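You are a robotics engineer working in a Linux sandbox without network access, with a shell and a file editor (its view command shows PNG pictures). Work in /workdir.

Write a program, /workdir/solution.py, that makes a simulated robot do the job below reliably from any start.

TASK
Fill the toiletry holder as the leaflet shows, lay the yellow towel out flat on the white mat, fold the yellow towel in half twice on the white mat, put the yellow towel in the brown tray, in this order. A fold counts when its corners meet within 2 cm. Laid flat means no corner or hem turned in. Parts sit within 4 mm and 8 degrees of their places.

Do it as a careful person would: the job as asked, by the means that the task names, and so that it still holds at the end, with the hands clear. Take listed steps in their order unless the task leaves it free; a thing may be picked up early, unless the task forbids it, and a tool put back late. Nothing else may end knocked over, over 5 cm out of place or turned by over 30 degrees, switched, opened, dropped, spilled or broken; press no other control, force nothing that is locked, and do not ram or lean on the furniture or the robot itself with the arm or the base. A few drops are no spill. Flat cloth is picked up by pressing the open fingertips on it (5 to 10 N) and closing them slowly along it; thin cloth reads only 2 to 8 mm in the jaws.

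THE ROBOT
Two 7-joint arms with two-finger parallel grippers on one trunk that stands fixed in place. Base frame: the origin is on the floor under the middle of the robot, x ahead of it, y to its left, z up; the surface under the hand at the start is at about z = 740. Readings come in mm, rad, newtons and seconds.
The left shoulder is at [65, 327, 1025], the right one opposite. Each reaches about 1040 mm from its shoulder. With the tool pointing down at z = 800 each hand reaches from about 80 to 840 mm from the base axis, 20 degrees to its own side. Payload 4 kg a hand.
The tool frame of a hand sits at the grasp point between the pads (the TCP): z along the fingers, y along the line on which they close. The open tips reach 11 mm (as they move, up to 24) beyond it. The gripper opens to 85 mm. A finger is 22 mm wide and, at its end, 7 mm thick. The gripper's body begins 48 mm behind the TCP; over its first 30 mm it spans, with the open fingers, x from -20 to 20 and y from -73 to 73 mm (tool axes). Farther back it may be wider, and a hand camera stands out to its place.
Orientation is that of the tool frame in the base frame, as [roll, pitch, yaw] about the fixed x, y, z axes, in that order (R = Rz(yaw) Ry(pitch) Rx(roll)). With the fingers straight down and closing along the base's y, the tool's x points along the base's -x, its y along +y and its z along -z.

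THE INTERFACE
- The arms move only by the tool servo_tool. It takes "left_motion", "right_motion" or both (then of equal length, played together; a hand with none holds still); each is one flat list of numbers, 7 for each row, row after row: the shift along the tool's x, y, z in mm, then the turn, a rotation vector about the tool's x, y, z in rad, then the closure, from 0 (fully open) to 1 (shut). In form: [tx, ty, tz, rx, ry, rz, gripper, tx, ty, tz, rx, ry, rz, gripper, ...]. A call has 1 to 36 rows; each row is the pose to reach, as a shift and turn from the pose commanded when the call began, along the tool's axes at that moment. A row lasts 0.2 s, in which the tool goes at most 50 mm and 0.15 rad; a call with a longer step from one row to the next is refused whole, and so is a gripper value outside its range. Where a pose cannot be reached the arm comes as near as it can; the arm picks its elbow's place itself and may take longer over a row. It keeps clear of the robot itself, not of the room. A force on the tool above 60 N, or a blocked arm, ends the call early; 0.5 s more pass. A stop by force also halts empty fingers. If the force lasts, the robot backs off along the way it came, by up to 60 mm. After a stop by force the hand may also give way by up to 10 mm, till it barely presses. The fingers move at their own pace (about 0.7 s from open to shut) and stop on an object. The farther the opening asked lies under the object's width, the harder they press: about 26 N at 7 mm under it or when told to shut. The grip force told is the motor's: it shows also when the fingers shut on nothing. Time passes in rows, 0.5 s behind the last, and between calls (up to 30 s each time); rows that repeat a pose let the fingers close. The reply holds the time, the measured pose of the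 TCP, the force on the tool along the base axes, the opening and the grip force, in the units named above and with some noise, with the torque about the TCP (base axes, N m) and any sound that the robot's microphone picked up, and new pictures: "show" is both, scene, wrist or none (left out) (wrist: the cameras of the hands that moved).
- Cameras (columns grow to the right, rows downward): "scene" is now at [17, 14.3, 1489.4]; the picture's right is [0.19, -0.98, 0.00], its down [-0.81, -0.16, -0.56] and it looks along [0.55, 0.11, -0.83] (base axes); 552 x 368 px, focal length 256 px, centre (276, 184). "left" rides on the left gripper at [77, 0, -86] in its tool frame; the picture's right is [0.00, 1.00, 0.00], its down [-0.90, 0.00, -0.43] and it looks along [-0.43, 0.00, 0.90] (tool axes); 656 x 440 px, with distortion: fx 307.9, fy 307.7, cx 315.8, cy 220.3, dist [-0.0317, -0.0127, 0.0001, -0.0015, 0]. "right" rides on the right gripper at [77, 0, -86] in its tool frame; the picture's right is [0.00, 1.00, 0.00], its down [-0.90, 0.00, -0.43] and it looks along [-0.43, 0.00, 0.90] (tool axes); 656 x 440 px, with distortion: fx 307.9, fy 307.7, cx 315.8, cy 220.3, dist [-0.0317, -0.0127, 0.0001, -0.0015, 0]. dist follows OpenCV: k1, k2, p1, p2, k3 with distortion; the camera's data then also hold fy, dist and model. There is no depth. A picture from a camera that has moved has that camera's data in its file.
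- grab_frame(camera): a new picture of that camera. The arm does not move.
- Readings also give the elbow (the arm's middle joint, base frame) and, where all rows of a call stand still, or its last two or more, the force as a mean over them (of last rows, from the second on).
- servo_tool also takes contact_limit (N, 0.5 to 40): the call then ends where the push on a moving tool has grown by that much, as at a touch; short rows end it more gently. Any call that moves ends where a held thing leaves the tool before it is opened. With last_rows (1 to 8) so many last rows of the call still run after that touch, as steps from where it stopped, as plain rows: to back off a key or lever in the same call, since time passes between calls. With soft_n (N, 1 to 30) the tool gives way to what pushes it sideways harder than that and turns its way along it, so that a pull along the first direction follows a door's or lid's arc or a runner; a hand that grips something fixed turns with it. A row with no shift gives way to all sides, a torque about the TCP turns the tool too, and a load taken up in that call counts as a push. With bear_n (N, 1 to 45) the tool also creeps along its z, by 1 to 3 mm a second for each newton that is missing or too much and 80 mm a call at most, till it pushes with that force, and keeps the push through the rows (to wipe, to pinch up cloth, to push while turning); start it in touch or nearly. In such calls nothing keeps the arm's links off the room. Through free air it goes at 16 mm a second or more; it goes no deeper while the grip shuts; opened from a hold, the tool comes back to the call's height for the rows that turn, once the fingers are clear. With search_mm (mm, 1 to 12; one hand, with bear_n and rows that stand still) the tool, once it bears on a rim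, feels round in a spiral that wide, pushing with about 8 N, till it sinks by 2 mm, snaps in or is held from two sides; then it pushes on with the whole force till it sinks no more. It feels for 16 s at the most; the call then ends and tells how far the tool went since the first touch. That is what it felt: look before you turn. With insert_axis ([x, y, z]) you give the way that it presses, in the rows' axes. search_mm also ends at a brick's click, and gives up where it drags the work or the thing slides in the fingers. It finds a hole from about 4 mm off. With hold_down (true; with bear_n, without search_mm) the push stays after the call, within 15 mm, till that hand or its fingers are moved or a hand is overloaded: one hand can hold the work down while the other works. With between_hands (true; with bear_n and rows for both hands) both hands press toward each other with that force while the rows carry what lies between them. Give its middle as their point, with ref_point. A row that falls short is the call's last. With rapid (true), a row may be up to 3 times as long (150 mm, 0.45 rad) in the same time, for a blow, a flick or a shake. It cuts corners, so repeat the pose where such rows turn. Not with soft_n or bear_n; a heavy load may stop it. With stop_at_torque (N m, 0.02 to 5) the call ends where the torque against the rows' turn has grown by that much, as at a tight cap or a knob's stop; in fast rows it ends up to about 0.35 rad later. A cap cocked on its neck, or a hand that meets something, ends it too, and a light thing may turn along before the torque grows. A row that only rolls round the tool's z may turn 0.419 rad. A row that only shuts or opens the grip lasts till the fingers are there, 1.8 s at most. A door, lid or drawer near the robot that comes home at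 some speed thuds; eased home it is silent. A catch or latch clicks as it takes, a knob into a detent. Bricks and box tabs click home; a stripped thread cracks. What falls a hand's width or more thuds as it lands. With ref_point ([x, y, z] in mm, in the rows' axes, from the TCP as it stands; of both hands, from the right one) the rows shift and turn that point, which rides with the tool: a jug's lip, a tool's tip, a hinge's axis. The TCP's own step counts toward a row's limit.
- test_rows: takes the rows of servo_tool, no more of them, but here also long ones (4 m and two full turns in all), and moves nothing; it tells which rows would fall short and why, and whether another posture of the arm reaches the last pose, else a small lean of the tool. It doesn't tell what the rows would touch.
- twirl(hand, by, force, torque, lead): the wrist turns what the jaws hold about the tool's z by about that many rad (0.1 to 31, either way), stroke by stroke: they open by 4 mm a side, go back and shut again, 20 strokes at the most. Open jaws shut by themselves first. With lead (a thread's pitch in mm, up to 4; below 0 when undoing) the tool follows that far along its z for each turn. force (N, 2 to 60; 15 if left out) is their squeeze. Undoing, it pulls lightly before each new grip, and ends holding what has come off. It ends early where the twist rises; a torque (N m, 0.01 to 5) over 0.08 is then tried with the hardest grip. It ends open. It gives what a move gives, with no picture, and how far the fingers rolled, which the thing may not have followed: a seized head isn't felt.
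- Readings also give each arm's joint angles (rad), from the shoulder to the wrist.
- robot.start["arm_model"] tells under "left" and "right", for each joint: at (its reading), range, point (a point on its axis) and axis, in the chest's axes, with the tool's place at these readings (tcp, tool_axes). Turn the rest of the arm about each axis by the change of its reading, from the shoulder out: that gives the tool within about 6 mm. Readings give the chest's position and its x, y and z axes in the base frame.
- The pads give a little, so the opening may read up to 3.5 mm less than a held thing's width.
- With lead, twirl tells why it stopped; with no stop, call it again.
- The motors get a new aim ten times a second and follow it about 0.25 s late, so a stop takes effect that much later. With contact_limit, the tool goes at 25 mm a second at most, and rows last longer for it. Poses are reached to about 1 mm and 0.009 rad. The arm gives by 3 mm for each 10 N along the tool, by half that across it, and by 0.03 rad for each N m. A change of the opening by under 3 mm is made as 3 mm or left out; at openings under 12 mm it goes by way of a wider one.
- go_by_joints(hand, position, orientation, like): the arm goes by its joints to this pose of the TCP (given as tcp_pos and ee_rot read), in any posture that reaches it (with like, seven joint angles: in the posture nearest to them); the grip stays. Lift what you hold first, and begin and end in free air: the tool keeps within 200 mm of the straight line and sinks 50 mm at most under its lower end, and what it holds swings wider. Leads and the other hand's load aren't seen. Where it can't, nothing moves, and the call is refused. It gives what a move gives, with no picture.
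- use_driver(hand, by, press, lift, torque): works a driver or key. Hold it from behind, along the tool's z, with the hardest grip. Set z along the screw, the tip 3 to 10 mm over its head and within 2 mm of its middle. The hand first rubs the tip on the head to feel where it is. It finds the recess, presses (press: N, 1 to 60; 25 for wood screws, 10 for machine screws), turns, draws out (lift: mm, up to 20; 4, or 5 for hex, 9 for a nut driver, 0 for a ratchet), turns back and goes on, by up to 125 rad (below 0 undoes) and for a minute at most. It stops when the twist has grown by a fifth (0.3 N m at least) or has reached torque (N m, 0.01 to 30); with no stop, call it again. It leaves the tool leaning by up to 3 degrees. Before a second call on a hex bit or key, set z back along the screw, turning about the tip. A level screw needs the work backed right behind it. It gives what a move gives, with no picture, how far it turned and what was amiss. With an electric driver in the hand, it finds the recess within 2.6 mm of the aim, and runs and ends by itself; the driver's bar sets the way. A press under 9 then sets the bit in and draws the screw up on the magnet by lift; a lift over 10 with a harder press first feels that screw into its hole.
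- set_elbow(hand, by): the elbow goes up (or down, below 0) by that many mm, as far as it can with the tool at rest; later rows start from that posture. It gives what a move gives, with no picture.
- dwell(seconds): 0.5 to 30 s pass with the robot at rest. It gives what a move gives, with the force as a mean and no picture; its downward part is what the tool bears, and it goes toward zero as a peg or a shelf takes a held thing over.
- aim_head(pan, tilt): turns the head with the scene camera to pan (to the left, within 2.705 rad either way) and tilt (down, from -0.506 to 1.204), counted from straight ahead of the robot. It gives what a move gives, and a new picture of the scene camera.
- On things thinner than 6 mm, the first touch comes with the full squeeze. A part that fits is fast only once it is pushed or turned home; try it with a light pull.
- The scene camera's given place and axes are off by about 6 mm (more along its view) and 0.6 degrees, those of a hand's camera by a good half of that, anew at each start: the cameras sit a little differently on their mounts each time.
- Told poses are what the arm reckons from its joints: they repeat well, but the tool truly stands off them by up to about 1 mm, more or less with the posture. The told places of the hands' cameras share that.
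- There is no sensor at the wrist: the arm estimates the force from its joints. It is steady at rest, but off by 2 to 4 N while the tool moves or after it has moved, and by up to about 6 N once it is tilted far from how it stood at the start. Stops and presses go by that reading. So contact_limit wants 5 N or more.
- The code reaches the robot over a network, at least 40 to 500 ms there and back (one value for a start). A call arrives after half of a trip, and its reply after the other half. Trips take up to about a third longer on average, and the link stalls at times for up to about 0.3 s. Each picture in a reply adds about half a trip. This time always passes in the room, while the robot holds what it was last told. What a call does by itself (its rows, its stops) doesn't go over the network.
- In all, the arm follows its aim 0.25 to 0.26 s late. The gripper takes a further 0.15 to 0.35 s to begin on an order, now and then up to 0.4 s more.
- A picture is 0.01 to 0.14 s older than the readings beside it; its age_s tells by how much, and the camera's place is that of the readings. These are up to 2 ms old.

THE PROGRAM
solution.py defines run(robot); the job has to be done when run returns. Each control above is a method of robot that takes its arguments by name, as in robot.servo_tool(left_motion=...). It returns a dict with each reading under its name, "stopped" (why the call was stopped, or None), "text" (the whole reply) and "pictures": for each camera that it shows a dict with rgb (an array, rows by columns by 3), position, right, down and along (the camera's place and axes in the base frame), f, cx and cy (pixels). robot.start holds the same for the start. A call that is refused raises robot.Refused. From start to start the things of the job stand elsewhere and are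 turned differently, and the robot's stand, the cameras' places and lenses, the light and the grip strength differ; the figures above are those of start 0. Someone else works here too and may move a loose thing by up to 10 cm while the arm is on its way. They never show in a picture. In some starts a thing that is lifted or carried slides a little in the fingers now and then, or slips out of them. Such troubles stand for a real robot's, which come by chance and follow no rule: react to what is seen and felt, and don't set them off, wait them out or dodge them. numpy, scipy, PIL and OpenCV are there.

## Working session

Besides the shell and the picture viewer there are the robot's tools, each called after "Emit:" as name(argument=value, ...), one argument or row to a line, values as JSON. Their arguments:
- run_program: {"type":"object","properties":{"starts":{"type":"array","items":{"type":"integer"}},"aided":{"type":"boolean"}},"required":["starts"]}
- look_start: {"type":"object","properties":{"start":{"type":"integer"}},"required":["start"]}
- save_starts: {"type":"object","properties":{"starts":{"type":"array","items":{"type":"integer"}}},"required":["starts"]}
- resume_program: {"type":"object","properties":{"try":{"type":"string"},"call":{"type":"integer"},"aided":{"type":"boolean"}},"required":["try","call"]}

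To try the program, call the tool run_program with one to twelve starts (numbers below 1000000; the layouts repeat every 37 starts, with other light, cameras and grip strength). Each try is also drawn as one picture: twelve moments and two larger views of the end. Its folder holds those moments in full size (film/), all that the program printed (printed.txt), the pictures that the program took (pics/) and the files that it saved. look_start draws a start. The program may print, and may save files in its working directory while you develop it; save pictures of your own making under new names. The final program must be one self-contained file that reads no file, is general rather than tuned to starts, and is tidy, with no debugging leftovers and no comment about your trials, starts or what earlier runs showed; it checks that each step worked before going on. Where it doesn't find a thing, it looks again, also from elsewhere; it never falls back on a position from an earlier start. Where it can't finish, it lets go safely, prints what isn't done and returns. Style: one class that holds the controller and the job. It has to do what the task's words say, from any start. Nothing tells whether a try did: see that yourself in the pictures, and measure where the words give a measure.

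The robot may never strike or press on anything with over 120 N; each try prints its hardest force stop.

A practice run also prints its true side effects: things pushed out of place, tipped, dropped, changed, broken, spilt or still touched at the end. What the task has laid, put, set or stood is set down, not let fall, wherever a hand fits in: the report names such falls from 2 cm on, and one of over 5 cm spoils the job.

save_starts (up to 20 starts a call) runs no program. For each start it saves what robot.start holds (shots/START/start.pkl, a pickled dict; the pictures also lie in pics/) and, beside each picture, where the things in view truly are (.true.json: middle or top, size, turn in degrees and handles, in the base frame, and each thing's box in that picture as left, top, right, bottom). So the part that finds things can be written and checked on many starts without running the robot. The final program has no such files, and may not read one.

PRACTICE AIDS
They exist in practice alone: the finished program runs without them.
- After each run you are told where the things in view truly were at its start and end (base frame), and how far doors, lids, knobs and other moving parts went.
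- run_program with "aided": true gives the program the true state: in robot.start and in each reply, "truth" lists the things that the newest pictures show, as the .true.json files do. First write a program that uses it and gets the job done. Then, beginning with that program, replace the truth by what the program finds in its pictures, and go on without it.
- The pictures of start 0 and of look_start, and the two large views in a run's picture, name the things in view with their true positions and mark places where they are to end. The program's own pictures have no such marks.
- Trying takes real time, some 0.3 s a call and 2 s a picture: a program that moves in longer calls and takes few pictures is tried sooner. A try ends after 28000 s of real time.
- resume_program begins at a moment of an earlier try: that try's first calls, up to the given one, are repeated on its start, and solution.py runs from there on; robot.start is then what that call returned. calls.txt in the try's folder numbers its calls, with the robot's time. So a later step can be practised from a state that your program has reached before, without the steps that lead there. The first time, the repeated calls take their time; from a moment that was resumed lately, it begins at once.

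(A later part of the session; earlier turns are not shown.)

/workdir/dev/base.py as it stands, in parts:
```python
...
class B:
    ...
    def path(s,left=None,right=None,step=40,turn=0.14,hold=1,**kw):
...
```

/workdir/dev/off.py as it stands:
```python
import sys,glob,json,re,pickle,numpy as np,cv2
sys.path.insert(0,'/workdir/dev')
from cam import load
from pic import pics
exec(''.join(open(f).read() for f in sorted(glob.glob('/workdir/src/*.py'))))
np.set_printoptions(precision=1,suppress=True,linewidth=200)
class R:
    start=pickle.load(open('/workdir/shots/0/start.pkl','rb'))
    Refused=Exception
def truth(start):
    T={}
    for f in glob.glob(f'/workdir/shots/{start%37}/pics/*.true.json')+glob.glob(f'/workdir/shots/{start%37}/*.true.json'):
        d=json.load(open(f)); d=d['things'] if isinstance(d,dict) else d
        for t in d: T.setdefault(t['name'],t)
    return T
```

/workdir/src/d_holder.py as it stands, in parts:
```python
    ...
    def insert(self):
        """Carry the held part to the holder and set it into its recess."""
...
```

```bash
cd /workdir && cat dev/base.py dev/e1.py; cat dev/tv4.py; ls runs/021_start0 runs/021_start0/pics runs/011_start0/pics runs/012_start0/pics
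```

```text
import numpy as np, cv2, time, pickle
from scipy.spatial.transform import Rotation as Rot
np.set_printoptions(precision=2,suppress=True,linewidth=160)
def down(yaw=0.0, tilt=(0,0)):
    """tool x (camera side) at azimuth yaw (deg); fingers lean toward the horizontal vector tilt (deg)"""
    R=Rot.from_euler('z',np.radians(yaw)).as_matrix()@np.diag([1.,-1,-1])
    t=np.radians(np.array(tilt,float))
    return Rot.from_rotvec([t[1],-t[0],0]).as_matrix()@R
def tip(w): return 24-57.15*(1-np.sqrt(1-((w/2-5)/57.15)**2))
def clos(w): return float(np.clip(1-w/85.3,0,1))
class B:
    def __init__(s,robot):
        s.r=robot; s.st=dict(robot.start); s.n=0
        s.g={h:(1.0 if s.st[h+'_grip_force']>5 else clos(s.st[h+'_gripper_width'])) for h in('left','right')}
    def upd(s,rep):
        s.st.update(rep); return rep
    def pose(s,h):
        return np.array(s.st[h+'_tcp_pos'],float),Rot.from_euler('xyz',s.st[h+'_ee_rot']).as_matrix()
    def log(s,tag,hs,rep,t0):
        s.n+=1
        print(s.n,tag,' | '.join(f"{h[0]} p{s.st[h+'_tcp_pos']} q{np.round(s.st[h+'_joint angles'],1).tolist()} F{s.st[h+'_ft_force']} w{s.st[h+'_gripper_width']} gf{s.st[h+'_grip_force']}" for h in hs),rep['stopped'],rep.get('clock'),round(time.time()-t0,1))
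        known=('clock','left_','right_','left joints','right joints','chest','head','truth')
        for l in rep['text'].split('\n'):
            if not l.startswith(known): print('    >',l[:300])
    def rows(s,T,**kw):
        """T: hand -> list of (p,R,g), one a row"""
        for h,L in T.items():
            p,R=s.pose(h); rows=[]
            for (q,Q,g) in L:
                rows+=list(R.T@(np.array(q,float)-p))+list(Rot.from_matrix(R.T@Q).as_rotvec())+[g]
            s.g[h]=L[-1][2]
            kw[h+'_motion']=[float(x) for x in rows]
        t0=time.time(); rep=s.upd(s.r.servo_tool(**kw)); s.log('rows',T,rep,t0); return rep
    def path(s,left=None,right=None,step=40,turn=0.14,hold=1,**kw):
        W={h:t for h,t in (('left',left),('right',right)) if t is not None}
        cur={h:s.pose(h)+(s.g[h],) for h in W}; T={h:[] for h in W}
        for k in range(len(next(iter(W.values())))):
            n=1;D={}
            for h in W:
                t=W[h][k]; p,R,g=cur[h]
                q=np.array(t[0],float); Q=t[1] if len(t)>1 and t[1] is not None else R; G=t[2] if len(t)>2 else g
                w=Rot.from_matrix(R.T@Q).as_rotvec(); D[h]=(q,w,G,Q)
                n=max(n,int(np.ceil(max(np.linalg.norm(q-p)/step,np.linalg.norm(w)/turn))))
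            for h in W:
                p,R,g=cur[h]; q,w,G,Q=D[h]
                T[h]+=[(p+(q-p)*i/n,R@Rot.from_rotvec(w*i/n).as_matrix(),g+(G-g)*i/n) for i in range(1,n+1)]
                cur[h]=(q,Q,G)
        for h in W: T[h]+=[T[h][-1]]*hold
        N=len(next(iter(T.values())))
        for i in range(0,N,36):
            rep=s.rows({h:T[h][i:i+36] for h in T},**kw)
            if rep['stopped'] or 'out of reach' in rep['text']: break
        return rep
    def go(s,left=None,right=None,**kw):
        return s.path([left] if left is not None else None,[right] if right is not None else None,**kw)
    def pic(s,c):
        t0=time.time(); rep=s.upd(s.r.grab_frame(camera=c)); s.n+=1; s.truth(); return rep['pictures'][c]
    def truth(s):
        for t in s.things():
            if t['name']=='yellow towel': print(s.n,'   TOWEL',t['centre'],t['own_corners'],t['lies_open'],t['top_z'])
    def things(s):
        t=s.st.get('truth',[])
        return t['things'] if isinstance(t,dict) else t
    def thing(s,n): return [t for t in s.things() if t['name']==n][0]
    def joints(s,h,p,R,like):
        t0=time.time(); rep=s.upd(s.r.go_by_joints(hand=h,position=[float(x) for x in p],orientation=[float(x) for x in Rot.from_matrix(R).as_euler('xyz')],like=like)); s.log('joints',[h],rep,t0)
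    def pinch(s,h,w0,n=10,force=7):
        p,R=s.pose(h)
        return s.rows({h:[(p,R,clos(w0))]*3+[(p,R,clos(w0*(1-i/n))) for i in range(1,n+1)]+[(p,R,1.0)]*2},bear_n=force)
def at(tipxyz,R,g=None,ext=24):
    p=np.array(tipxyz,float)-ext*R[:,2]
    return (p,R) if g is None else (p,R,g)
def unit(v): v=np.array(v,float); return v/np.linalg.norm(v)
def pinch2(b,hs,w0,n=5,force=7,**kw):
    T={}
    ws=np.linspace(w0,13,int((w0-13)/3.6)+1)[1:]
    for h in hs:
        p,R=b.pose(h)
        T[h]=[(p,R,clos(w0))]*3+[(p+[0,0,0.3*((i+1)%2)],R,clos(w)) for i,w in enumerate(ws)]+[(p,R,1.0)]*2
    return b.rows(T,bear_n=force,**kw)
SH={'left':np.array([60,330,1025.]),'right':np.array([60,-330,1025.])}
def slack(h,tcp,R):
    w=tcp-309.5*R[:,2]-SH[h]; d=np.linalg.norm(w)
    if d>=734 or d<110: return 700-d if d>400 else d-275
    a=np.arccos((d*d+314.4**2-420.8**2)/(2*d*314.4)); e=np.arcsin(w[2]/d)-a
    f=np.r_[unit(w[:2])*np.cos(e),np.sin(e)]
    return min(700-d,d-275,(108-np.degrees(np.arccos(f@R[:,2])))*3)
def fit(h,tipxyz,yaw,tilt=(0,0),g=None):
    rad=unit((np.array(tipxyz)-SH[h])[:2])
    for k in sorted(range(-40,61),key=abs):
        t=at(tipxyz,down(yaw,np.array(tilt)+k*rad),g)
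        if slack(h,t[0],t[1])>=0: return t
    raise RuntimeError('reach')
def both(x,z,t,g=None,half=129,yc=150,a=-90,ext=24):
    e=np.array([np.cos(np.radians(a)),np.sin(np.radians(a))])*half
    return dict(left=fit('left',[x-e[0],yc-e[1],z],a,(t,0),g),right=fit('right',[x+e[0],yc+e[1],z],a,(t,0),g))
def seq(b,W,**kw): return b.path(left=[w['left'] for w in W],right=[w['right'] for w in W],**kw)
def corners(b):
    return np.array(b.thing('yellow towel')['own_corners'])[:,:2]
def w2(x,y,z,t,g=None,a=0,half=55,ap=10):
    v=np.array([-np.sin(np.radians(a)),np.cos(np.radians(a))]); u=np.array([v[1],-v[0]]); c=np.array([x,y])
    return dict(left=at([*(c+half*v),z],down(a+90,-ap*v+t*u),g),right=at([*(c-half*v),z],down(a-90,ap*v+t*u),g))
def rel(b):
    T=b.thing('yellow towel'); C=np.array(T['own_corners'])[:,:2]
    print('   spread',np.round([np.linalg.norm(C[i]-C[j]) for i in range(4) for j in range(i)]))
def fold1(b,W,on,of,drag):
    b.pic('scene')
    C=corners(b)
    N=(C[0]+C[1])/2; F=(C[2]+C[3])/2; u=unit(F-N); a=np.degrees(np.arctan2(u[1],u[0])); v=np.array([-u[1],u[0]])
    N=N+18*u+on*v; F=F-14*u+of*v; L=np.linalg.norm(F-N)
    b.path(left=[at([*F,800],down(a,15*u),clos(W)),at([*F,746],down(a,15*u))],right=[at([*N,800],down(a,15*u),clos(W)),at([*N,746],down(a,15*u))],hold=0)
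    pinch2(b,['left','right'],W,n=int(W/4.5),force=10)
    b.pic('scene'); g=(corners(b)-C)@v
    print('## near A,B',-g[0].round(),g[1].round(),'far D,C',-g[3].round(),g[2].round())
    def w(y,z,t,g=None,xc=530): return dict(left=at([xc+L/2,y,z],down(0,(15,t)),g),right=at([xc-L/2,y,z],down(0,(15,t)),g))
    y0=40
    seq(b,[w(148,900,0),w(y0+135+drag,895,0)],step=30,hold=2)
    b.pic('scene')
    seq(b,[w(y0+125+drag,865,0),w(y0+100,845,5),w(y0+65,810,15),w(y0+25,770,25),w(y0,754,30)],step=20,hold=0)
    seq(b,[w(y0,754,30,clos(24)),w(y0,754,30,clos(24)),w(y0-25,762,30,clos(24)),w(y0-35,800,15,clos(40)),w(y0-10,870,0,clos(40))],hold=0)
    b.go(left=([560,300,950],down(90)),right=([560,100,920],down(-90)))
    b.pic('right')
def fold2(b,W,off,drag,half=52,ov=73,ap=13):
    C=corners(b)
    N=(C[0]+C[1])/2; F=(C[2]+C[3])/2; u=unit(F-N); a=np.degrees(np.arctan2(u[1],u[0])); v=np.array([-u[1],u[0]])
    M=(N+F)/2-ov*v+off*u
    seq(b,[w2(*M,830,0,clos(W),a,half,ap),w2(*M,744,0,clos(W),a,half,ap)],hold=0)
    pinch2(b,['left','right'],W,n=16,force=10)
    b.pic('scene'); g=(corners(b)-C)@u
    print('## A,D',g[0].round(),-g[3].round(),'B,C',g[1].round(),-g[2].round())
    x0=460; y=M[1]
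    w=lambda x,z,t,g=None:w2(x,y,z,t,g,0,half,ap)
    seq(b,[w(M[0],890,0),w(x0+125+drag,890,0)],step=30,hold=2)
    b.pic('scene')
    seq(b,[w(x0+115+drag,860,0),w(x0+90,840,5),w(x0+60,810,15),w(x0+25,775,25),w(x0,760,30)],step=20,hold=0)
    seq(b,[w(x0,760,30,clos(40))]*2+[w(x0-30,770,25,clos(40)),w(x0-30,810,15,clos(50)),w(x0-10,880,0,clos(50))],hold=0)
    b.go(left=([500,400,1000],down(90)),right=([530,M[1]+40,900],down(-90)))
    b.pic('right'); rel(b)
import sys,glob,time,json; sys.path.insert(0,'dev')
from cam import load
exec(''.join(open(f).read() for f in sorted(glob.glob('src/*.py'))))
np.set_printoptions(precision=1,suppress=True,linewidth=200)
class R: start={}
for s in (27,6,13):
    F=sorted(glob.glob(f'runs/028_start{s}/pics/*left.png')); j=Job(R); j.view_of('left',load(F[1])); v=j.view_of('left',load(F[-2]))
    j.filled=list(LEAFLET)[:3 if s==27 else 5]; t=j.find(v,'holder'); print(t and (t['place'],bearing(t['turn'][:,0]),t['score'],t['support']))
# grip planning on all layouts
for i in range(37):
    T=json.load(open(f'shots/{i}/pics/000_scene.true.json'))['things']; j=Job(R)
    for t in T:
        n=t['name']; k=n.split()[0] if 'bottle' in n else next((k for k in('soap','holder','mat') if k in n),None)
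        if k: j.seen[k]=dict(place=np.array(t.get('centre',t.get('top')),float),turn=turn(t['yaw']*UP))
    out=[]; t0=time.time()
    for n in LEAFLET:
        if n not in j.seen: continue
        th=j.seen[n]; g=j.best_grip(n,th); h=dict(th,grip=g,width=g[6]-20); m,r=j.best_roll(n,h,*j.destination(n,th)); p=j.carried(h,j.seat(n),r)
        out.append('%d/%d>%d(%.0f,%.0f)'%(g[3],np.linalg.norm(g[4:6]),p[3],j.merit(g,n),m)); j.seen[n]=j.seat(n)
    print(i,' '.join(out),'%.1f'%(time.time()-t0))
runs/011_start0/pics:
024_scene.json
024_scene.png
026_right.json
026_right.png
030_scene.json
030_scene.png
031_right.json
031_right.png

runs/012_start0/pics:
031_scene.json
031_scene.png
035_left.json
035_left.png
037_scene.json
037_scene.png
042_scene.json
042_scene.png
043_right.json
043_right.png

runs/021_start0:
calls.txt
film
film.png
pics
printed.txt
solution.py

runs/021_start0/pics:
042_scene.json
042_scene.png
048_scene.json
048_scene.png
052_scene.json
052_scene.png
055_scene.json
055_scene.png
059_scene.json
059_scene.png
062_scene.json
062_scene.png
066_scene.json
066_scene.png
069_scene.json
069_scene.png
073_scene.json
073_scene.png
076_scene.json
076_scene.png
080_scene.json
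080_scene.png
083_scene.json
083_scene.png
087_scene.json
087_scene.png
090_scene.json
090_scene.png
```

View /workdir/start0/pics/000_scene.png

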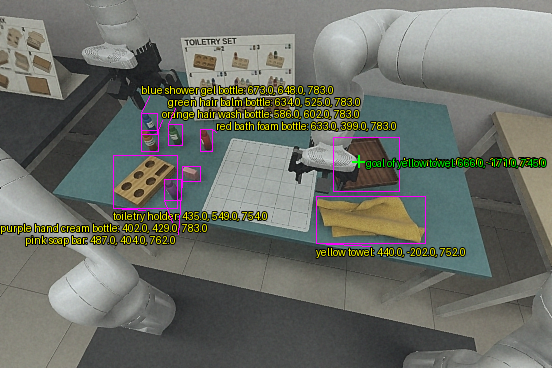

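```bash
cd /workdir && for r in 011 012 013 014 015; do echo "=== $r"; sed -n '/^def run/,$p' runs/${r}_start0/solution.py; done; grep TOWEL runs/011_start0/printed.txt runs/013_start0/printed.txt runs/014_start0/printed.txt | cut -c1-220
```

```text
=== 011
def run(robot):
    b=B(robot)
    b.g={'left':1.0,'right':1.0}
    def both(x,z,t,g=None,half=118,yc=150):
        return dict(left=at([x,yc+half,z],down(90,(t,0)),g),right=at([x,yc-half,z],down(90,(t,0)),g))
    W=[both(620,1040,20),both(700,1020,30),both(690,985,30),both(600,890,25),both(480,790,15),both(440,760,12),both(415,752,12)]
    b.path(left=[w['left'] for w in W],right=[w['right'] for w in W],step=30,hold=1)
    b.pic('scene')
    b.go(**both(415,752,12,clos(40)),hold=2)
    b.pic('right')
    b.go(**both(410,860,12))
    b.go(left=([450,480,1000],down(90)),right=([530,-30,1000],down(-0+90-90,(0,0))))
    b.pic('scene'); b.pic('right')
=== 012
def run(robot):
    b=B(robot)
    b.pic('scene')
    T=b.thing('yellow towel'); C=np.array(T['own_corners'])[:,:2]; A,Bc=C[0],C[1]
    u=unit(Bc-A); v=np.array([-u[1],u[0]]); yaw=np.degrees(np.arctan2(u[1],u[0]))
    PA=A+12*u+26*v; PB=Bc-12*u+26*v
    b.path(left=[([*PA,850],down(yaw),clos(40)),([*PA,769],)],right=[([*PB,850],down(yaw),clos(40)),([*PB,769],)])
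    pinch2(b,['left','right'],40,n=10)
    b.pic('left')
    if min(b.st['right_gripper_width'],b.st['left_gripper_width'])<1: return
    def both(x,z,t,g=None,half=129,yc=150,a=-90):
        e=np.array([np.cos(np.radians(a)),np.sin(np.radians(a))])*half
        return dict(left=at([x-e[0],yc-e[1],z],down(a,(t,0)),g),right=at([x+e[0],yc+e[1],z],down(a,(t,0)),g))
    M=(PA+PB)/2
    W=[both(M[0],850,0,yc=M[1]+20,a=yaw,half=126),both(520,1030,0,yc=100,a=-30,half=126),both(600,1030,15,a=-70),both(700,1020,30),both(690,985,30),both(600,890,25),both(480,790,15),both(440,760,12),both(412,752,12)]
    b.path(left=[w['left'] for w in W],right=[w['right'] for w in W],step=35,hold=1)
    b.pic('scene')
    b.go(**both(412,752,12,clos(40)),hold=2)
    b.go(**both(410,860,12))
    b.go(left=([450,480,1000],down(0)),right=([530,-30,1000],down(0)))
    b.pic('scene'); b.pic('right')
=== 013
def run(robot):
    b=B(robot)
    PA,PB=b.pose('left')[0][:2],b.pose('right')[0][:2]; yaw=-5.5
    def both(x,z,t,g=None,half=129,yc=150,a=-90):
        e=np.array([np.cos(np.radians(a)),np.sin(np.radians(a))])*half
        return dict(left=fit('left',[x-e[0],yc-e[1],z],a,(t,0),g),right=fit('right',[x+e[0],yc+e[1],z],a,(t,0),g))
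    M=(PA+PB)/2
    W=[both(M[0],850,0,yc=M[1]+20,a=yaw,half=126),both(520,1030,0,yc=100,a=-30,half=126),both(600,1030,15,a=-70),both(700,1020,30),both(690,985,30),both(600,890,25),both(480,790,15),both(440,760,12),both(412,752,12)]
    b.path(left=[w['left'] for w in W],right=[w['right'] for w in W],step=35,hold=1)
    b.pic('scene')
    if b.pose('left')[0][2]>800: return
    b.go(**both(412,752,12,clos(40)),hold=2)
    b.go(**both(410,860,12))
    b.go(left=([450,480,1000],down(0)),right=([530,-30,1000],down(0)))
    b.pic('scene'); b.pic('right')
=== 014
def run(robot):
    b=B(robot)
    PA,PB=b.pose('left')[0][:2],b.pose('right')[0][:2]; yaw=-5.5
    M=(PA+PB)/2
    seq(b,[both(M[0],850,0,yc=M[1]+20,a=yaw,half=126),both(520,1030,0,yc=100,a=-30,half=126),both(600,1030,15,a=-70),both(700,1020,30),both(690,985,30),both(600,890,20),both(480,800,5),both(405,775,0)],step=40,hold=0)
    seq(b,[both(412,760,0),both(422,747,0)],step=10,hold=0)
    b.pic('right')
    seq(b,[both(422-5*i,745,0,clos(10*i)) for i in range(1,6)]+[both(390,745,0,clos(50)),both(390,790,0,clos(50)),both(390,850,0,clos(40))],hold=0)
    b.pic('scene')
    T=b.thing('yellow towel'); C=np.array(T['own_corners'])[:,:2]
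    x0=(C[0,0]+C[1,0])/2; x1=(C[2,0]+C[3,0])/2; yc=C[:,1].mean()
    if x1-x0<280: return
    seq(b,[both(x0+26,790,0,clos(40),133,yc),both(x0+26,745,0,clos(40),133,yc)],hold=0)
    pinch2(b,['left','right'],40,n=10)
    xm=(x0+x1)/2; r=xm-x0-26
    W=[both(xm-r*np.cos(a)+10*a/np.pi,752+r*0.8*np.sin(a),0,None,132,yc) for a in np.radians([15,40,65,90,115,140,160])]+[both(x1-26,765,-10,None,132,yc)]
    seq(b,W,step=30,hold=1)
    b.pic('right')
    seq(b,[both(x1-26,765,-10,clos(50),132,yc)],hold=3)
    b.pic('right')
    seq(b,[both(x1-26,850,-10,clos(50),132,yc)],hold=0)
    b.go(left=([450,480,1000],down(0)),right=([560,100,980],down(0)))
    b.pic('right')
=== 015
def run(robot):
    b=B(robot)
    b.pic('scene')
    T=b.thing('yellow towel'); C=np.array(T['own_corners'])[:,:2]
    L=(C[0]+C[3])/2; R=(C[1]+C[2])/2; M=(L+R)/2; a=np.degrees(np.arctan2(*(R-L)[::-1])); half=np.linalg.norm(R-L)/2-13
    seq(b,[both(M[0],790,0,clos(40),half,M[1],a),both(M[0],745,0,clos(40),half,M[1],a)],hold=0)
    pinch2(b,['left','right'],40,n=10)
    yc=150
    seq(b,[both(M[0],900,0,None,half,yc),both(610,905,0,None,half,yc)],step=30,hold=2)
    b.pic('scene')
    seq(b,[both(600,875,0,None,half,yc),both(540,815,10,None,half,yc),both(490,770,20,None,half,yc),both(465,757,25,None,half,yc)],step=25,hold=0)
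    seq(b,[both(465,757,25,clos(40),half,yc),both(465,757,25,clos(40),half,yc),both(455,800,15,clos(40),half,yc),both(455,870,0,clos(40),half,yc)],hold=0)
    b.go(left=([450,480,1000],down(0)),right=([560,130,900],down(0)))
    b.pic('right')
    T=b.thing('yellow towel'); C=np.array(T['own_corners'])[:,:2]
    L=(C[0]+C[3])/2; R=(C[1]+C[2])/2; M=(L+R)/2-[68,0]; a=np.degrees(np.arctan2(*(R-L)[::-1]))+90
    b.path(right=[fit('right',[*M,800],a,g=clos(50)),fit('right',[*M,749],a)],hold=0)
    pinch2(b,['right'],50,n=12)
    b.path(right=[fit('right',[M[0],M[1],905],0),fit('right',[M[0],M[1]+70,905],0)],step=30,hold=2)
    b.pic('scene')
    b.path(right=[fit('right',[M[0],M[1]+60,875],0),fit('right',[M[0],M[1],815],0,(0,10)),fit('right',[M[0],M[1]-50,775],0,(0,20)),fit('right',[M[0],M[1]-75,763],0,(0,25))],step=25,hold=0)
    b.path(right=[fit('right',[M[0],M[1]-75,763],0,(0,25),clos(50))]*2+[fit('right',[M[0],M[1]-85,810],0,(0,15)),([560,130,880],down(0))],hold=0)
    b.pic('right')
runs/011_start0/printed.txt:2    TOWEL [528.0, 150.0, 748.0] [[404.0, 22.0, 745.0], [660.0, 7.0, 745.0], [634.0, 139.0, 751.0], [413.0, 262.0, 768.0]] 0.74 779.0
runs/011_start0/printed.txt:4    TOWEL [527.0, 151.0, 747.0] [[377.0, 34.0, 745.0], [660.0, 7.0, 745.0], [632.0, 139.0, 751.0], [396.0, 262.0, 767.0]] 0.78 775.0
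runs/011_start0/printed.txt:7    TOWEL [527.0, 151.0, 747.0] [[377.0, 34.0, 745.0], [660.0, 7.0, 745.0], [632.0, 139.0, 751.0], [385.0, 265.0, 764.0]] 0.79 771.0
runs/011_start0/printed.txt:8    TOWEL [527.0, 151.0, 747.0] [[377.0, 34.0, 745.0], [660.0, 7.0, 745.0], [632.0, 139.0, 751.0], [385.0, 265.0, 764.0]] 0.79 771.0
runs/013_start0/printed.txt:2    TOWEL [524.0, 148.0, 746.0] [[422.0, 301.0, 743.0], [422.0, 9.0, 743.0], [661.0, 6.0, 745.0], [660.0, 296.0, 749.0]] 0.92 762.0
runs/013_start0/printed.txt:6    TOWEL [524.0, 148.0, 746.0] [[426.0, 300.0, 745.0], [433.0, 9.0, 746.0], [661.0, 6.0, 745.0], [660.0, 296.0, 749.0]] 0.92 759.0
runs/013_start0/printed.txt:7    TOWEL [524.0, 148.0, 746.0] [[426.0, 300.0, 745.0], [433.0, 9.0, 746.0], [661.0, 6.0, 745.0], [660.0, 296.0, 749.0]] 0.92 759.0
runs/014_start0/printed.txt:3    TOWEL [514.0, 149.0, 747.0] [[408.0, 299.0, 745.0], [407.0, 12.0, 746.0], [645.0, 3.0, 745.0], [647.0, 293.0, 750.0]] 0.88 767.0
runs/014_start0/printed.txt:5    TOWEL [498.0, 148.0, 745.0] [[353.0, 301.0, 745.0], [350.0, 12.0, 743.0], [634.0, 2.0, 745.0], [640.0, 291.0, 750.0]] 1.0 754.0
runs/014_start0/printed.txt:9    TOWEL [574.0, 149.0, 750.0] [[598.0, 301.0, 754.0], [601.0, 12.0, 750.0], [623.0, 4.0, 744.0], [623.0, 295.0, 745.0]] 0.44 774.0
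runs/014_start0/printed.txt:11    TOWEL [575.0, 149.0, 750.0] [[594.0, 300.0, 756.0], [603.0, 13.0, 757.0], [623.0, 4.0, 745.0], [623.0, 296.0, 746.0]] 0.45 779.0
runs/014_start0/printed.txt:14    TOWEL [575.0, 149.0, 750.0] [[594.0, 300.0, 756.0], [603.0, 13.0, 757.0], [623.0, 4.0, 745.0], [623.0, 296.0, 746.0]] 0.45 779.0
```

```bash
cd /workdir && python3 dev/t8.py && cat dev/pic.py && python3 - <<'E'
import sys; sys.path.insert(0,'dev')
exec(open('dev/off.py').read())
for s in range(37):
    T=truth(s); t=T['yellow towel']; m=[v for k,v in T.items() if 'mat' in k][0]; tr=[v for k,v in T.items() if 'tray' in k][0]; h=T['toiletry holder']
    print(s,'mat',m.get('centre',m.get('top'))[:2],'towel',t['centre'][:2],'tray',tr.get('centre',tr.get('top'))[:2],tr['yaw'],'holder',h.get('centre',h.get('top'))[:2],h['yaw'])
print(truth(0)['yellow towel'])
E
```

```text
import sys,re,os
def pics(run):
    ns=[(int(l.split()[0]),re.search(r"'camera': '(\w+)'",l).group(1)) for l in open(f'/workdir/runs/{run}/log.txt') if re.match(r'\d+ grab_',l)]
    fs=sorted(f for f in os.listdir(f'/workdir/runs/{run}/pics') if f.endswith('.png') and not f.startswith('000'))
    fs=fs[len(fs)-len(ns):]
    return {n:f'/workdir/runs/{run}/pics/{f}' for (n,c),f in zip(ns,fs)}
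if __name__=='__main__':
    P=pics(sys.argv[1]); print(' '.join(P[int(a)] for a in sys.argv[2:]) if sys.argv[2:] else P)
0 mat [530.0, 150.0] towel [440.0, -202.0] tray [666.0, -171.0] -71.0 holder [435.0, 549.0] -17.0
1 mat [630.0, 100.0] towel [531.0, -301.0] tray [768.0, -243.0] -92.0 holder [518.0, 423.0] -90.0
2 mat [530.0, 100.0] towel [424.0, -325.0] tray [691.0, -243.0] -59.0 holder [404.0, 402.0] -101.0
3 mat [580.0, 150.0] towel [494.0, -249.0] tray [697.0, -180.0] -93.0 holder [474.0, 494.0] -98.0
4 mat [530.0, 150.0] towel [436.0, -255.0] tray [687.0, -169.0] -94.0 holder [446.0, 442.0] -80.0
5 mat [530.0, 0.0] towel [431.0, -392.0] tray [704.0, -338.0] -79.0 holder [431.0, 295.0] -93.0
6 mat [630.0, 50.0] towel [532.0, -364.0] tray [826.0, -282.0] -105.0 holder [611.0, 237.0] 3.0
7 mat [630.0, 50.0] towel [524.0, -350.0] tray [830.0, -277.0] -71.0 holder [576.0, 314.0] 84.0
8 mat [630.0, 100.0] towel [524.0, -274.0] tray [757.0, -203.0] -91.0 holder [527.0, 390.0] -89.0
9 mat [530.0, 150.0] towel [425.0, -203.0] tray [666.0, -206.0] -78.0 holder [418.0, 437.0] -96.0
10 mat [530.0, 150.0] towel [427.0, -203.0] tray [661.0, -197.0] -79.0 holder [517.0, 342.0] -84.0
11 mat [530.0, 150.0] towel [447.0, -202.0] tray [724.0, -168.0] -91.0 holder [413.0, 466.0] -84.0
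12 mat [530.0, 150.0] towel [437.0, -248.0] tray [686.0, -182.0] -100.0 holder [447.0, 357.0] -111.0
13 mat [580.0, 100.0] towel [466.0, -288.0] tray [737.0, -224.0] -90.0 holder [513.0, 407.0] -98.0
14 mat [630.0, 100.0] towel [531.0, -249.0] tray [749.0, -209.0] -86.0 holder [523.0, 421.0] -83.0
15 mat [530.0, 150.0] towel [434.0, -248.0] tray [671.0, -190.0] -94.0 holder [428.0, 429.0] -90.0
16 mat [530.0, 150.0] towel [436.0, -259.0] tray [675.0, -171.0] -95.0 holder [432.0, 344.0] -166.0
17 mat [530.0, 50.0] towel [440.0, -339.0] tray [721.0, -252.0] -80.0 holder [408.0, 340.0] 101.0
18 mat [530.0, 150.0] towel [425.0, -246.0] tray [652.0, -172.0] -85.0 holder [420.0, 360.0] -90.0
19 mat [580.0, 100.0] towel [479.0, -300.0] tray [736.0, -230.0] -58.0 holder [470.0, 385.0] -92.0
20 mat [580.0, 100.0] towel [484.0, -305.0] tray [794.0, -222.0] -84.0 holder [483.0, 389.0] -91.0
21 mat [530.0, 100.0] towel [431.0, -338.0] tray [672.0, -241.0] -99.0 holder [472.0, 393.0] -96.0
22 mat [530.0, 50.0] towel [445.0, -305.0] tray [655.0, -296.0] -94.0 holder [417.0, 309.0] 81.0
23 mat [630.0, 50.0] towel [530.0, -301.0] tray [759.0, -267.0] -84.0 holder [587.0, 253.0] -126.0
24 mat [580.0, 100.0] towel [488.0, -300.0] tray [729.0, -218.0] -93.0 holder [463.0, 417.0] -91.0
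25 mat [530.0, 100.0] towel [423.0, -295.0] tray [656.0, -237.0] -96.0 holder [467.0, 286.0] -55.0
26 mat [580.0, 150.0] towel [475.0, -210.0] tray [752.0, -190.0] -73.0 holder [470.0, 430.0] -89.0
27 mat [630.0, 50.0] towel [529.0, -331.0] tray [763.0, -282.0] -77.0 holder [548.0, 262.0] -68.0
28 mat [530.0, 50.0] towel [433.0, -335.0] tray [706.0, -292.0] -94.0 holder [422.0, 341.0] -90.0
29 mat [630.0, 0.0] towel [539.0, -413.0] tray [769.0, -344.0] -92.0 holder [527.0, 329.0] -99.0
30 mat [530.0, 50.0] towel [423.0, -340.0] tray [711.0, -277.0] -97.0 holder [418.0, 351.0] -85.0
31 mat [530.0, 50.0] towel [422.0, -315.0] tray [760.0, -255.0] -81.0 holder [421.0, 450.0] 88.0
32 mat [530.0, 50.0] towel [431.0, -339.0] tray [681.0, -248.0] -87.0 holder [420.0, 353.0] -87.0
33 mat [530.0, 0.0] towel [430.0, -425.0] tray [676.0, -352.0] -118.0 holder [409.0, 288.0] -94.0
34 mat [530.0, 100.0] towel [421.0, -306.0] tray [707.0, -240.0] -110.0 holder [402.0, 435.0] -90.0
35 mat [530.0, 100.0] towel [433.0, -266.0] tray [657.0, -218.0] -81.0 holder [425.0, 440.0] -99.0
36 mat [630.0, 50.0] towel [537.0, -336.0] tray [777.0, -295.0] -95.0 holder [543.0, 380.0] -85.0
{'name': 'yellow towel', 'centre': [440.0, -202.0, 752.0], 'corners': [[477.0, -39.0, 756.0], [359.0, -99.0, 743.0], [391.0, -356.0, 747.0], [539.0, -295.0, 754.0]], 'top_z': 773.0, 'own_corners': [[359.0, -99.0, 743.0], [433.0, -375.0, 745.0], [514.0, -292.0, 743.0], [450.0, -35.0, 761.0]], 'lies_open': 0.46, 'box': [316, 196, 425, 243]}
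```

View /tmp/a.png

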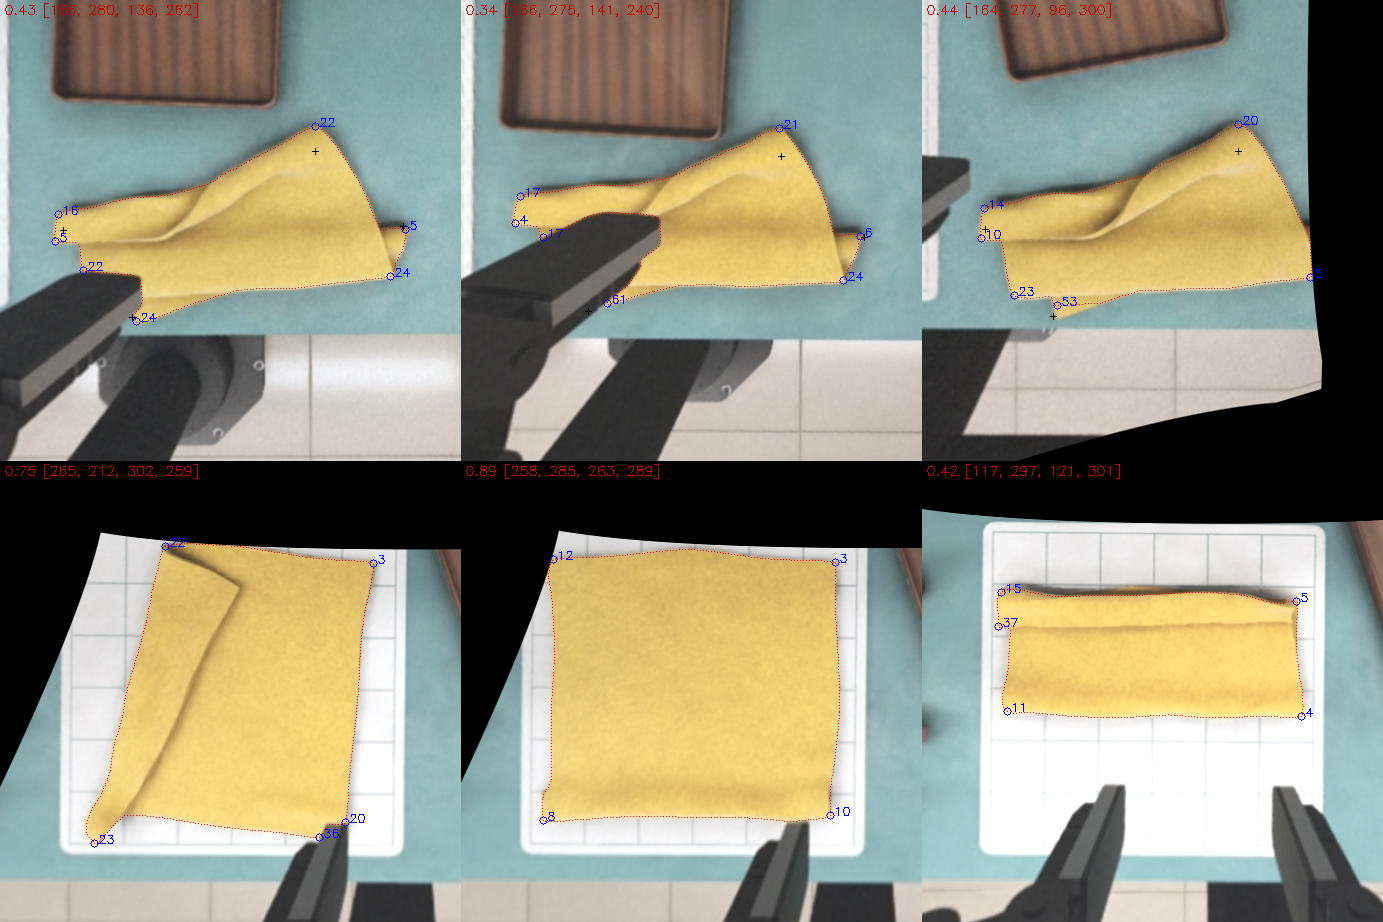

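```bash
cd /workdir && for r in 006 007 008 009 010; do echo "=== $r"; sed -n '/^def run/,$p' runs/${r}_start0/solution.py;  grep TOWEL runs/${r}_start0/printed.txt | cut -c1-200; done; cat runs/011_start0/calls.txt | cut -c1-150
```

```text
=== 006
def run(robot):
    b=B(robot)
    b.go(left=([500,-60,1000],),step=30)
    b.go(left=([500,-60,1190],),right=([400,-400,950],down(-120,(20,55))),step=30,hold=4)
    b.pic('scene'); b.pic('right')
    b.path(left=[([500,-130,1190],),([500,-110,1130],),([500,60,920],),([500,260,790],)],step=20,hold=3)
    b.go(right=([500,-50,1050],down(-90)))
    b.pic('scene'); b.pic('right')
3    TOWEL [477.0, -61.0, 963.0] [[528.0, -2.0, 941.0], [438.0, -71.0, 772.0], [448.0, -119.0, 888.0], [492.0, -60.0, 1165.0]] 0.14 1165.0
4    TOWEL [480.0, -64.0, 962.0] [[529.0, -29.0, 938.0], [445.0, -69.0, 771.0], [444.0, -113.0, 887.0], [492.0, -60.0, 1165.0]] 0.13 1165.0
=== 007
def run(robot):
    b=B(robot)
    b.pic('scene')
    T=b.thing('yellow towel'); C=np.array(T['own_corners'])
    A,D=C[0],C[3]
    b.go(right=([D[0]+12,D[1]-18,800],down(10),clos(50)))
    b.go(right=([D[0]+12,D[1]-18,768],))
    b.pinch('right',50,n=5)
    b.path(right=[([D[0]+20,D[1],800],),([600,120,810],)],step=25)
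    b.pic('scene')
    T=b.thing('yellow towel'); C=np.array(T['own_corners']); A,Bc=C[0],C[1]
    u=(Bc-A)[:2]; u/=np.linalg.norm(u); v=np.array([-u[1],u[0]])
    yaw=np.degrees(np.arctan2(v[1],v[0])); print('yaw',yaw)
    P=A[:2]+18*u+12*v
    b.go(left=([P[0],P[1],870],down(yaw),clos(50)))
    b.pic('left')
    b.go(left=([P[0],P[1],768],))
    b.pinch('left',50,n=5)
    b.pic('left')
    b.path(left=[([P[0],P[1],850],),([420,230,1080],down(-90))],right=[([600,110,850],),([420,0,1080],down(-90))],step=30,hold=3)
    b.pic('scene')
    b.go(left=([420,270,1080],),right=([420,10,1080],),step=10,hold=3)
    b.pic('scene');b.pic('left');b.pic('right')
1    TOWEL [440.0, -202.0, 752.0] [[359.0, -99.0, 743.0], [433.0, -375.0, 745.0], [514.0, -292.0, 743.0], [450.0, -35.0, 761.0]] 0.46 773.0
6    TOWEL [515.0, 9.0, 757.0] [[471.0, 122.0, 745.0], [449.0, -151.0, 748.0], [464.0, -55.0, 789.0], [605.0, 122.0, 816.0]] 0.39 816.0
8    TOWEL [514.0, 9.0, 757.0] [[471.0, 122.0, 745.0], [449.0, -151.0, 748.0], [458.0, -52.0, 782.0], [605.0, 122.0, 816.0]] 0.39 816.0
11    TOWEL [515.0, 8.0, 756.0] [[471.0, 122.0, 745.0], [449.0, -151.0, 748.0], [458.0, -52.0, 782.0], [609.0, 115.0, 811.0]] 0.39 811.0
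13    TOWEL [519.0, 10.0, 763.0] [[472.0, 125.0, 745.0], [452.0, -148.0, 748.0], [462.0, -50.0, 780.0], [609.0, 113.0, 848.0]] 0.39 848.0
15    TOWEL [502.0, 9.0, 783.0] [[470.0, 135.0, 745.0], [458.0, -147.0, 746.0], [454.0, -55.0, 775.0], [560.0, 88.0, 914.0]] 0.31 914.0
16    TOWEL [502.0, 9.0, 783.0] [[470.0, 135.0, 745.0], [458.0, -147.0, 746.0], [454.0, -55.0, 775.0], [560.0, 88.0, 914.0]] 0.31 914.0
17    TOWEL [502.0, 9.0, 783.0] [[470.0, 135.0, 745.0], [458.0, -147.0, 746.0], [454.0, -55.0, 775.0], [560.0, 88.0, 914.0]] 0.31 914.0
=== 008
def run(robot):
    b=B(robot)
    b.pic('scene')
    T=b.thing('yellow towel'); C=np.array(T['own_corners'])
    A,D=C[0],C[3]
    b.path(left=[([D[0]+12,D[1]-18,830],down(10),clos(50)),([D[0]+12,D[1]-18,768],)])
    b.pinch('left',50,n=4)
    b.path(left=[([D[0]+20,D[1],830],),([D[0]+80,D[1]+110,940],down(45))],step=30)
    b.pic('scene')
    T=b.thing('yellow towel'); C=np.array(T['own_corners']); A,Bc=C[0],C[1]
    u=(Bc-A)[:2]; u/=np.linalg.norm(u); v=np.array([-u[1],u[0]]); d=(u+v)/2**.5
    yaw=np.degrees(np.arctan2(d[1],d[0]))-90; print('yaw',yaw)
    yaw=max(yaw,-125)
    P=A[:2]+18*d
    b.go(right=([P[0],P[1],860],down(yaw),clos(50)))
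    b.pic('right')
    b.go(right=([P[0],P[1],768],))
    b.pinch('right',50,n=4)
    b.pic('right')
    if b.st['right_gripper_width']<1: return
    pl=b.pose('left')[0]
    b.path(right=[([P[0],P[1],850],),([560,30,1080],down(-90))],left=[(pl,),([560,260,1080],down(90))],step=30,hold=3)
    b.pic('scene')
    b.go(left=([560,275,1080],),right=([560,20,1080],),step=10,hold=3)
    b.pic('scene');b.pic('right')
1    TOWEL [440.0, -202.0, 752.0] [[359.0, -99.0, 743.0], [433.0, -375.0, 745.0], [514.0, -292.0, 743.0], [450.0, -35.0, 761.0]] 0.46 773.0
5    TOWEL [491.0, 6.0, 782.0] [[461.0, 137.0, 745.0], [439.0, -147.0, 747.0], [453.0, -86.0, 773.0], [523.0, 70.0, 931.0]] 0.32 941.0
7    TOWEL [492.0, 8.0, 782.0] [[461.0, 137.0, 745.0], [439.0, -147.0, 747.0], [453.0, -85.0, 772.0], [527.0, 81.0, 927.0]] 0.32 937.0
10    TOWEL [492.0, 8.0, 781.0] [[461.0, 137.0, 745.0], [439.0, -147.0, 747.0], [453.0, -85.0, 772.0], [528.0, 80.0, 926.0]] 0.32 937.0
=== 009
def run(robot):
    b=B(robot)
    pl=b.pose('left')[0]
    b.go(left=at([pl[0],pl[1],765],down(15,(-28,-18))),step=30)
    b.pic('scene')
    T=b.thing('yellow towel'); C=np.array(T['own_corners']); A,Bc=C[0],C[1]
    u=(Bc-A)[:2]; u/=np.linalg.norm(u); v=np.array([-u[1],u[0]]); d=(u+v)/2**.5
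    yaw=np.degrees(np.arctan2(d[1],d[0]))-90; print('yaw',yaw)
    yaw=max(yaw,-125)
    P=A[:2]+18*d
    b.go(right=([P[0],P[1],860],down(yaw),clos(50)))
    b.pic('right')
    b.go(right=([P[0],P[1],766],))
    b.pinch('right',50,n=4)
    b.pic('right')
    if b.st['right_gripper_width']<1: return
    b.path(right=[([P[0],P[1]-20,850],),([450,-80,1000],down(-100)),([600,30,1090],down(-90))],left=[at([pl[0]+30,pl[1]+50,850],down(25,(-25,-18))),([520,110,1000],down(60,(-10,-10))),([600,260,1090],down(90))],step=30,hold=3)
    b.pic('scene')
    b.go(left=([600,275,1090],),right=([600,20,1090],),step=10,hold=3)
    b.pic('scene');b.pic('right')
2    TOWEL [441.0, -188.0, 753.0] [[355.0, -93.0, 743.0], [432.0, -362.0, 744.0], [508.0, -277.0, 743.0], [464.0, -49.0, 778.0]] 0.43 788.0
4    TOWEL [441.0, -188.0, 753.0] [[355.0, -93.0, 743.0], [432.0, -362.0, 744.0], [508.0, -277.0, 743.0], [464.0, -49.0, 778.0]] 0.43 788.0
7    TOWEL [433.0, -177.0, 752.0] [[332.0, -82.0, 743.0], [432.0, -348.0, 745.0], [508.0, -276.0, 744.0], [464.0, -49.0, 778.0]] 0.47 788.0
=== 010
def run(robot):
    b=B(robot)
    pl=b.pose('left')[0]+24*b.pose('left')[1][:,2]
    b.pic('scene')
    T=b.thing('yellow towel'); C=np.array(T['own_corners']); A,Bc=C[0],C[1]
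    u=(Bc-A)[:2]; u/=np.linalg.norm(u); v=np.array([-u[1],u[0]]); d=(u+v)/2**.5
    yaw=np.degrees(np.arctan2(v[1],v[0])); print('yaw',yaw)
    P=A[:2]+30*u+8*v
    b.path(right=[([P[0]-30,P[1]-30,900],down(yaw),clos(40)),([P[0],P[1],800],),([P[0],P[1],768],)])
    b.pic('right')
    b.pinch('right',40,n=5)
    b.pic('right')
    if b.st['right_gripper_width']<1: return
    b.path(right=[([P[0],P[1]-20,850],),([450,-80,1000],down(55)),([600,30,1090],down(90))],left=[at([pl[0]+30,pl[1]+50,850],down(25,(-25,-18))),([540,120,1000],down(60,(-10,-10))),([600,260,1090],down(90))],step=30,hold=3)
    b.pic('scene')
    b.go(left=([600,270,1090],),right=([600,30,1090],),step=10,hold=3)
    b.pic('scene');b.pic('right')
1    TOWEL [441.0, -188.0, 753.0] [[355.0, -93.0, 743.0], [432.0, -362.0, 744.0], [508.0, -277.0, 743.0], [464.0, -49.0, 778.0]] 0.43 788.0
3    TOWEL [441.0, -188.0, 753.0] [[356.0, -93.0, 742.0], [432.0, -362.0, 744.0], [508.0, -277.0, 743.0], [464.0, -49.0, 778.0]] 0.43 788.0
5    TOWEL [440.0, -184.0, 753.0] [[362.0, -107.0, 741.0], [428.0, -354.0, 744.0], [508.0, -277.0, 744.0], [464.0, -49.0, 778.0]] 0.43 788.0
7    TOWEL [604.0, 149.0, 950.0] [[576.0, 17.0, 1052.0], [605.0, 6.0, 813.0], [649.0, 251.0, 837.0], [598.0, 254.0, 1083.0]] 0.15 1093.0
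9    TOWEL [608.0, 153.0, 952.0] [[577.0, 19.0, 1053.0], [609.0, 9.0, 814.0], [635.0, 258.0, 838.0], [598.0, 258.0, 1083.0]] 0.16 1094.0
10    TOWEL [605.0, 152.0, 951.0] [[577.0, 19.0, 1052.0], [603.0, 10.0, 813.0], [646.0, 254.0, 838.0], [598.0, 258.0, 1083.0]] 0.14 1094.0
1 12.2 s go_by_joints
2 24.9 s go_by_joints
3 25.2 s grab_frame
4 29.3 s servo_tool
5 38.4 s servo_tool
6 40.4 s servo_tool
7 40.7 s grab_frame
8 45.4 s servo_tool
9 45.7 s grab_frame
10 54.8 s servo_tool
11 55.0 s grab_frame
12 59.9 s servo_tool
13 65.6 s servo_tool
14 65.9 s grab_frame
15 67.4 s servo_tool
16 67.6 s grab_frame
17 69.3 s servo_tool
18 72.7 s servo_tool
19 73.0 s grab_frame
20 73.3 s grab_frame
```

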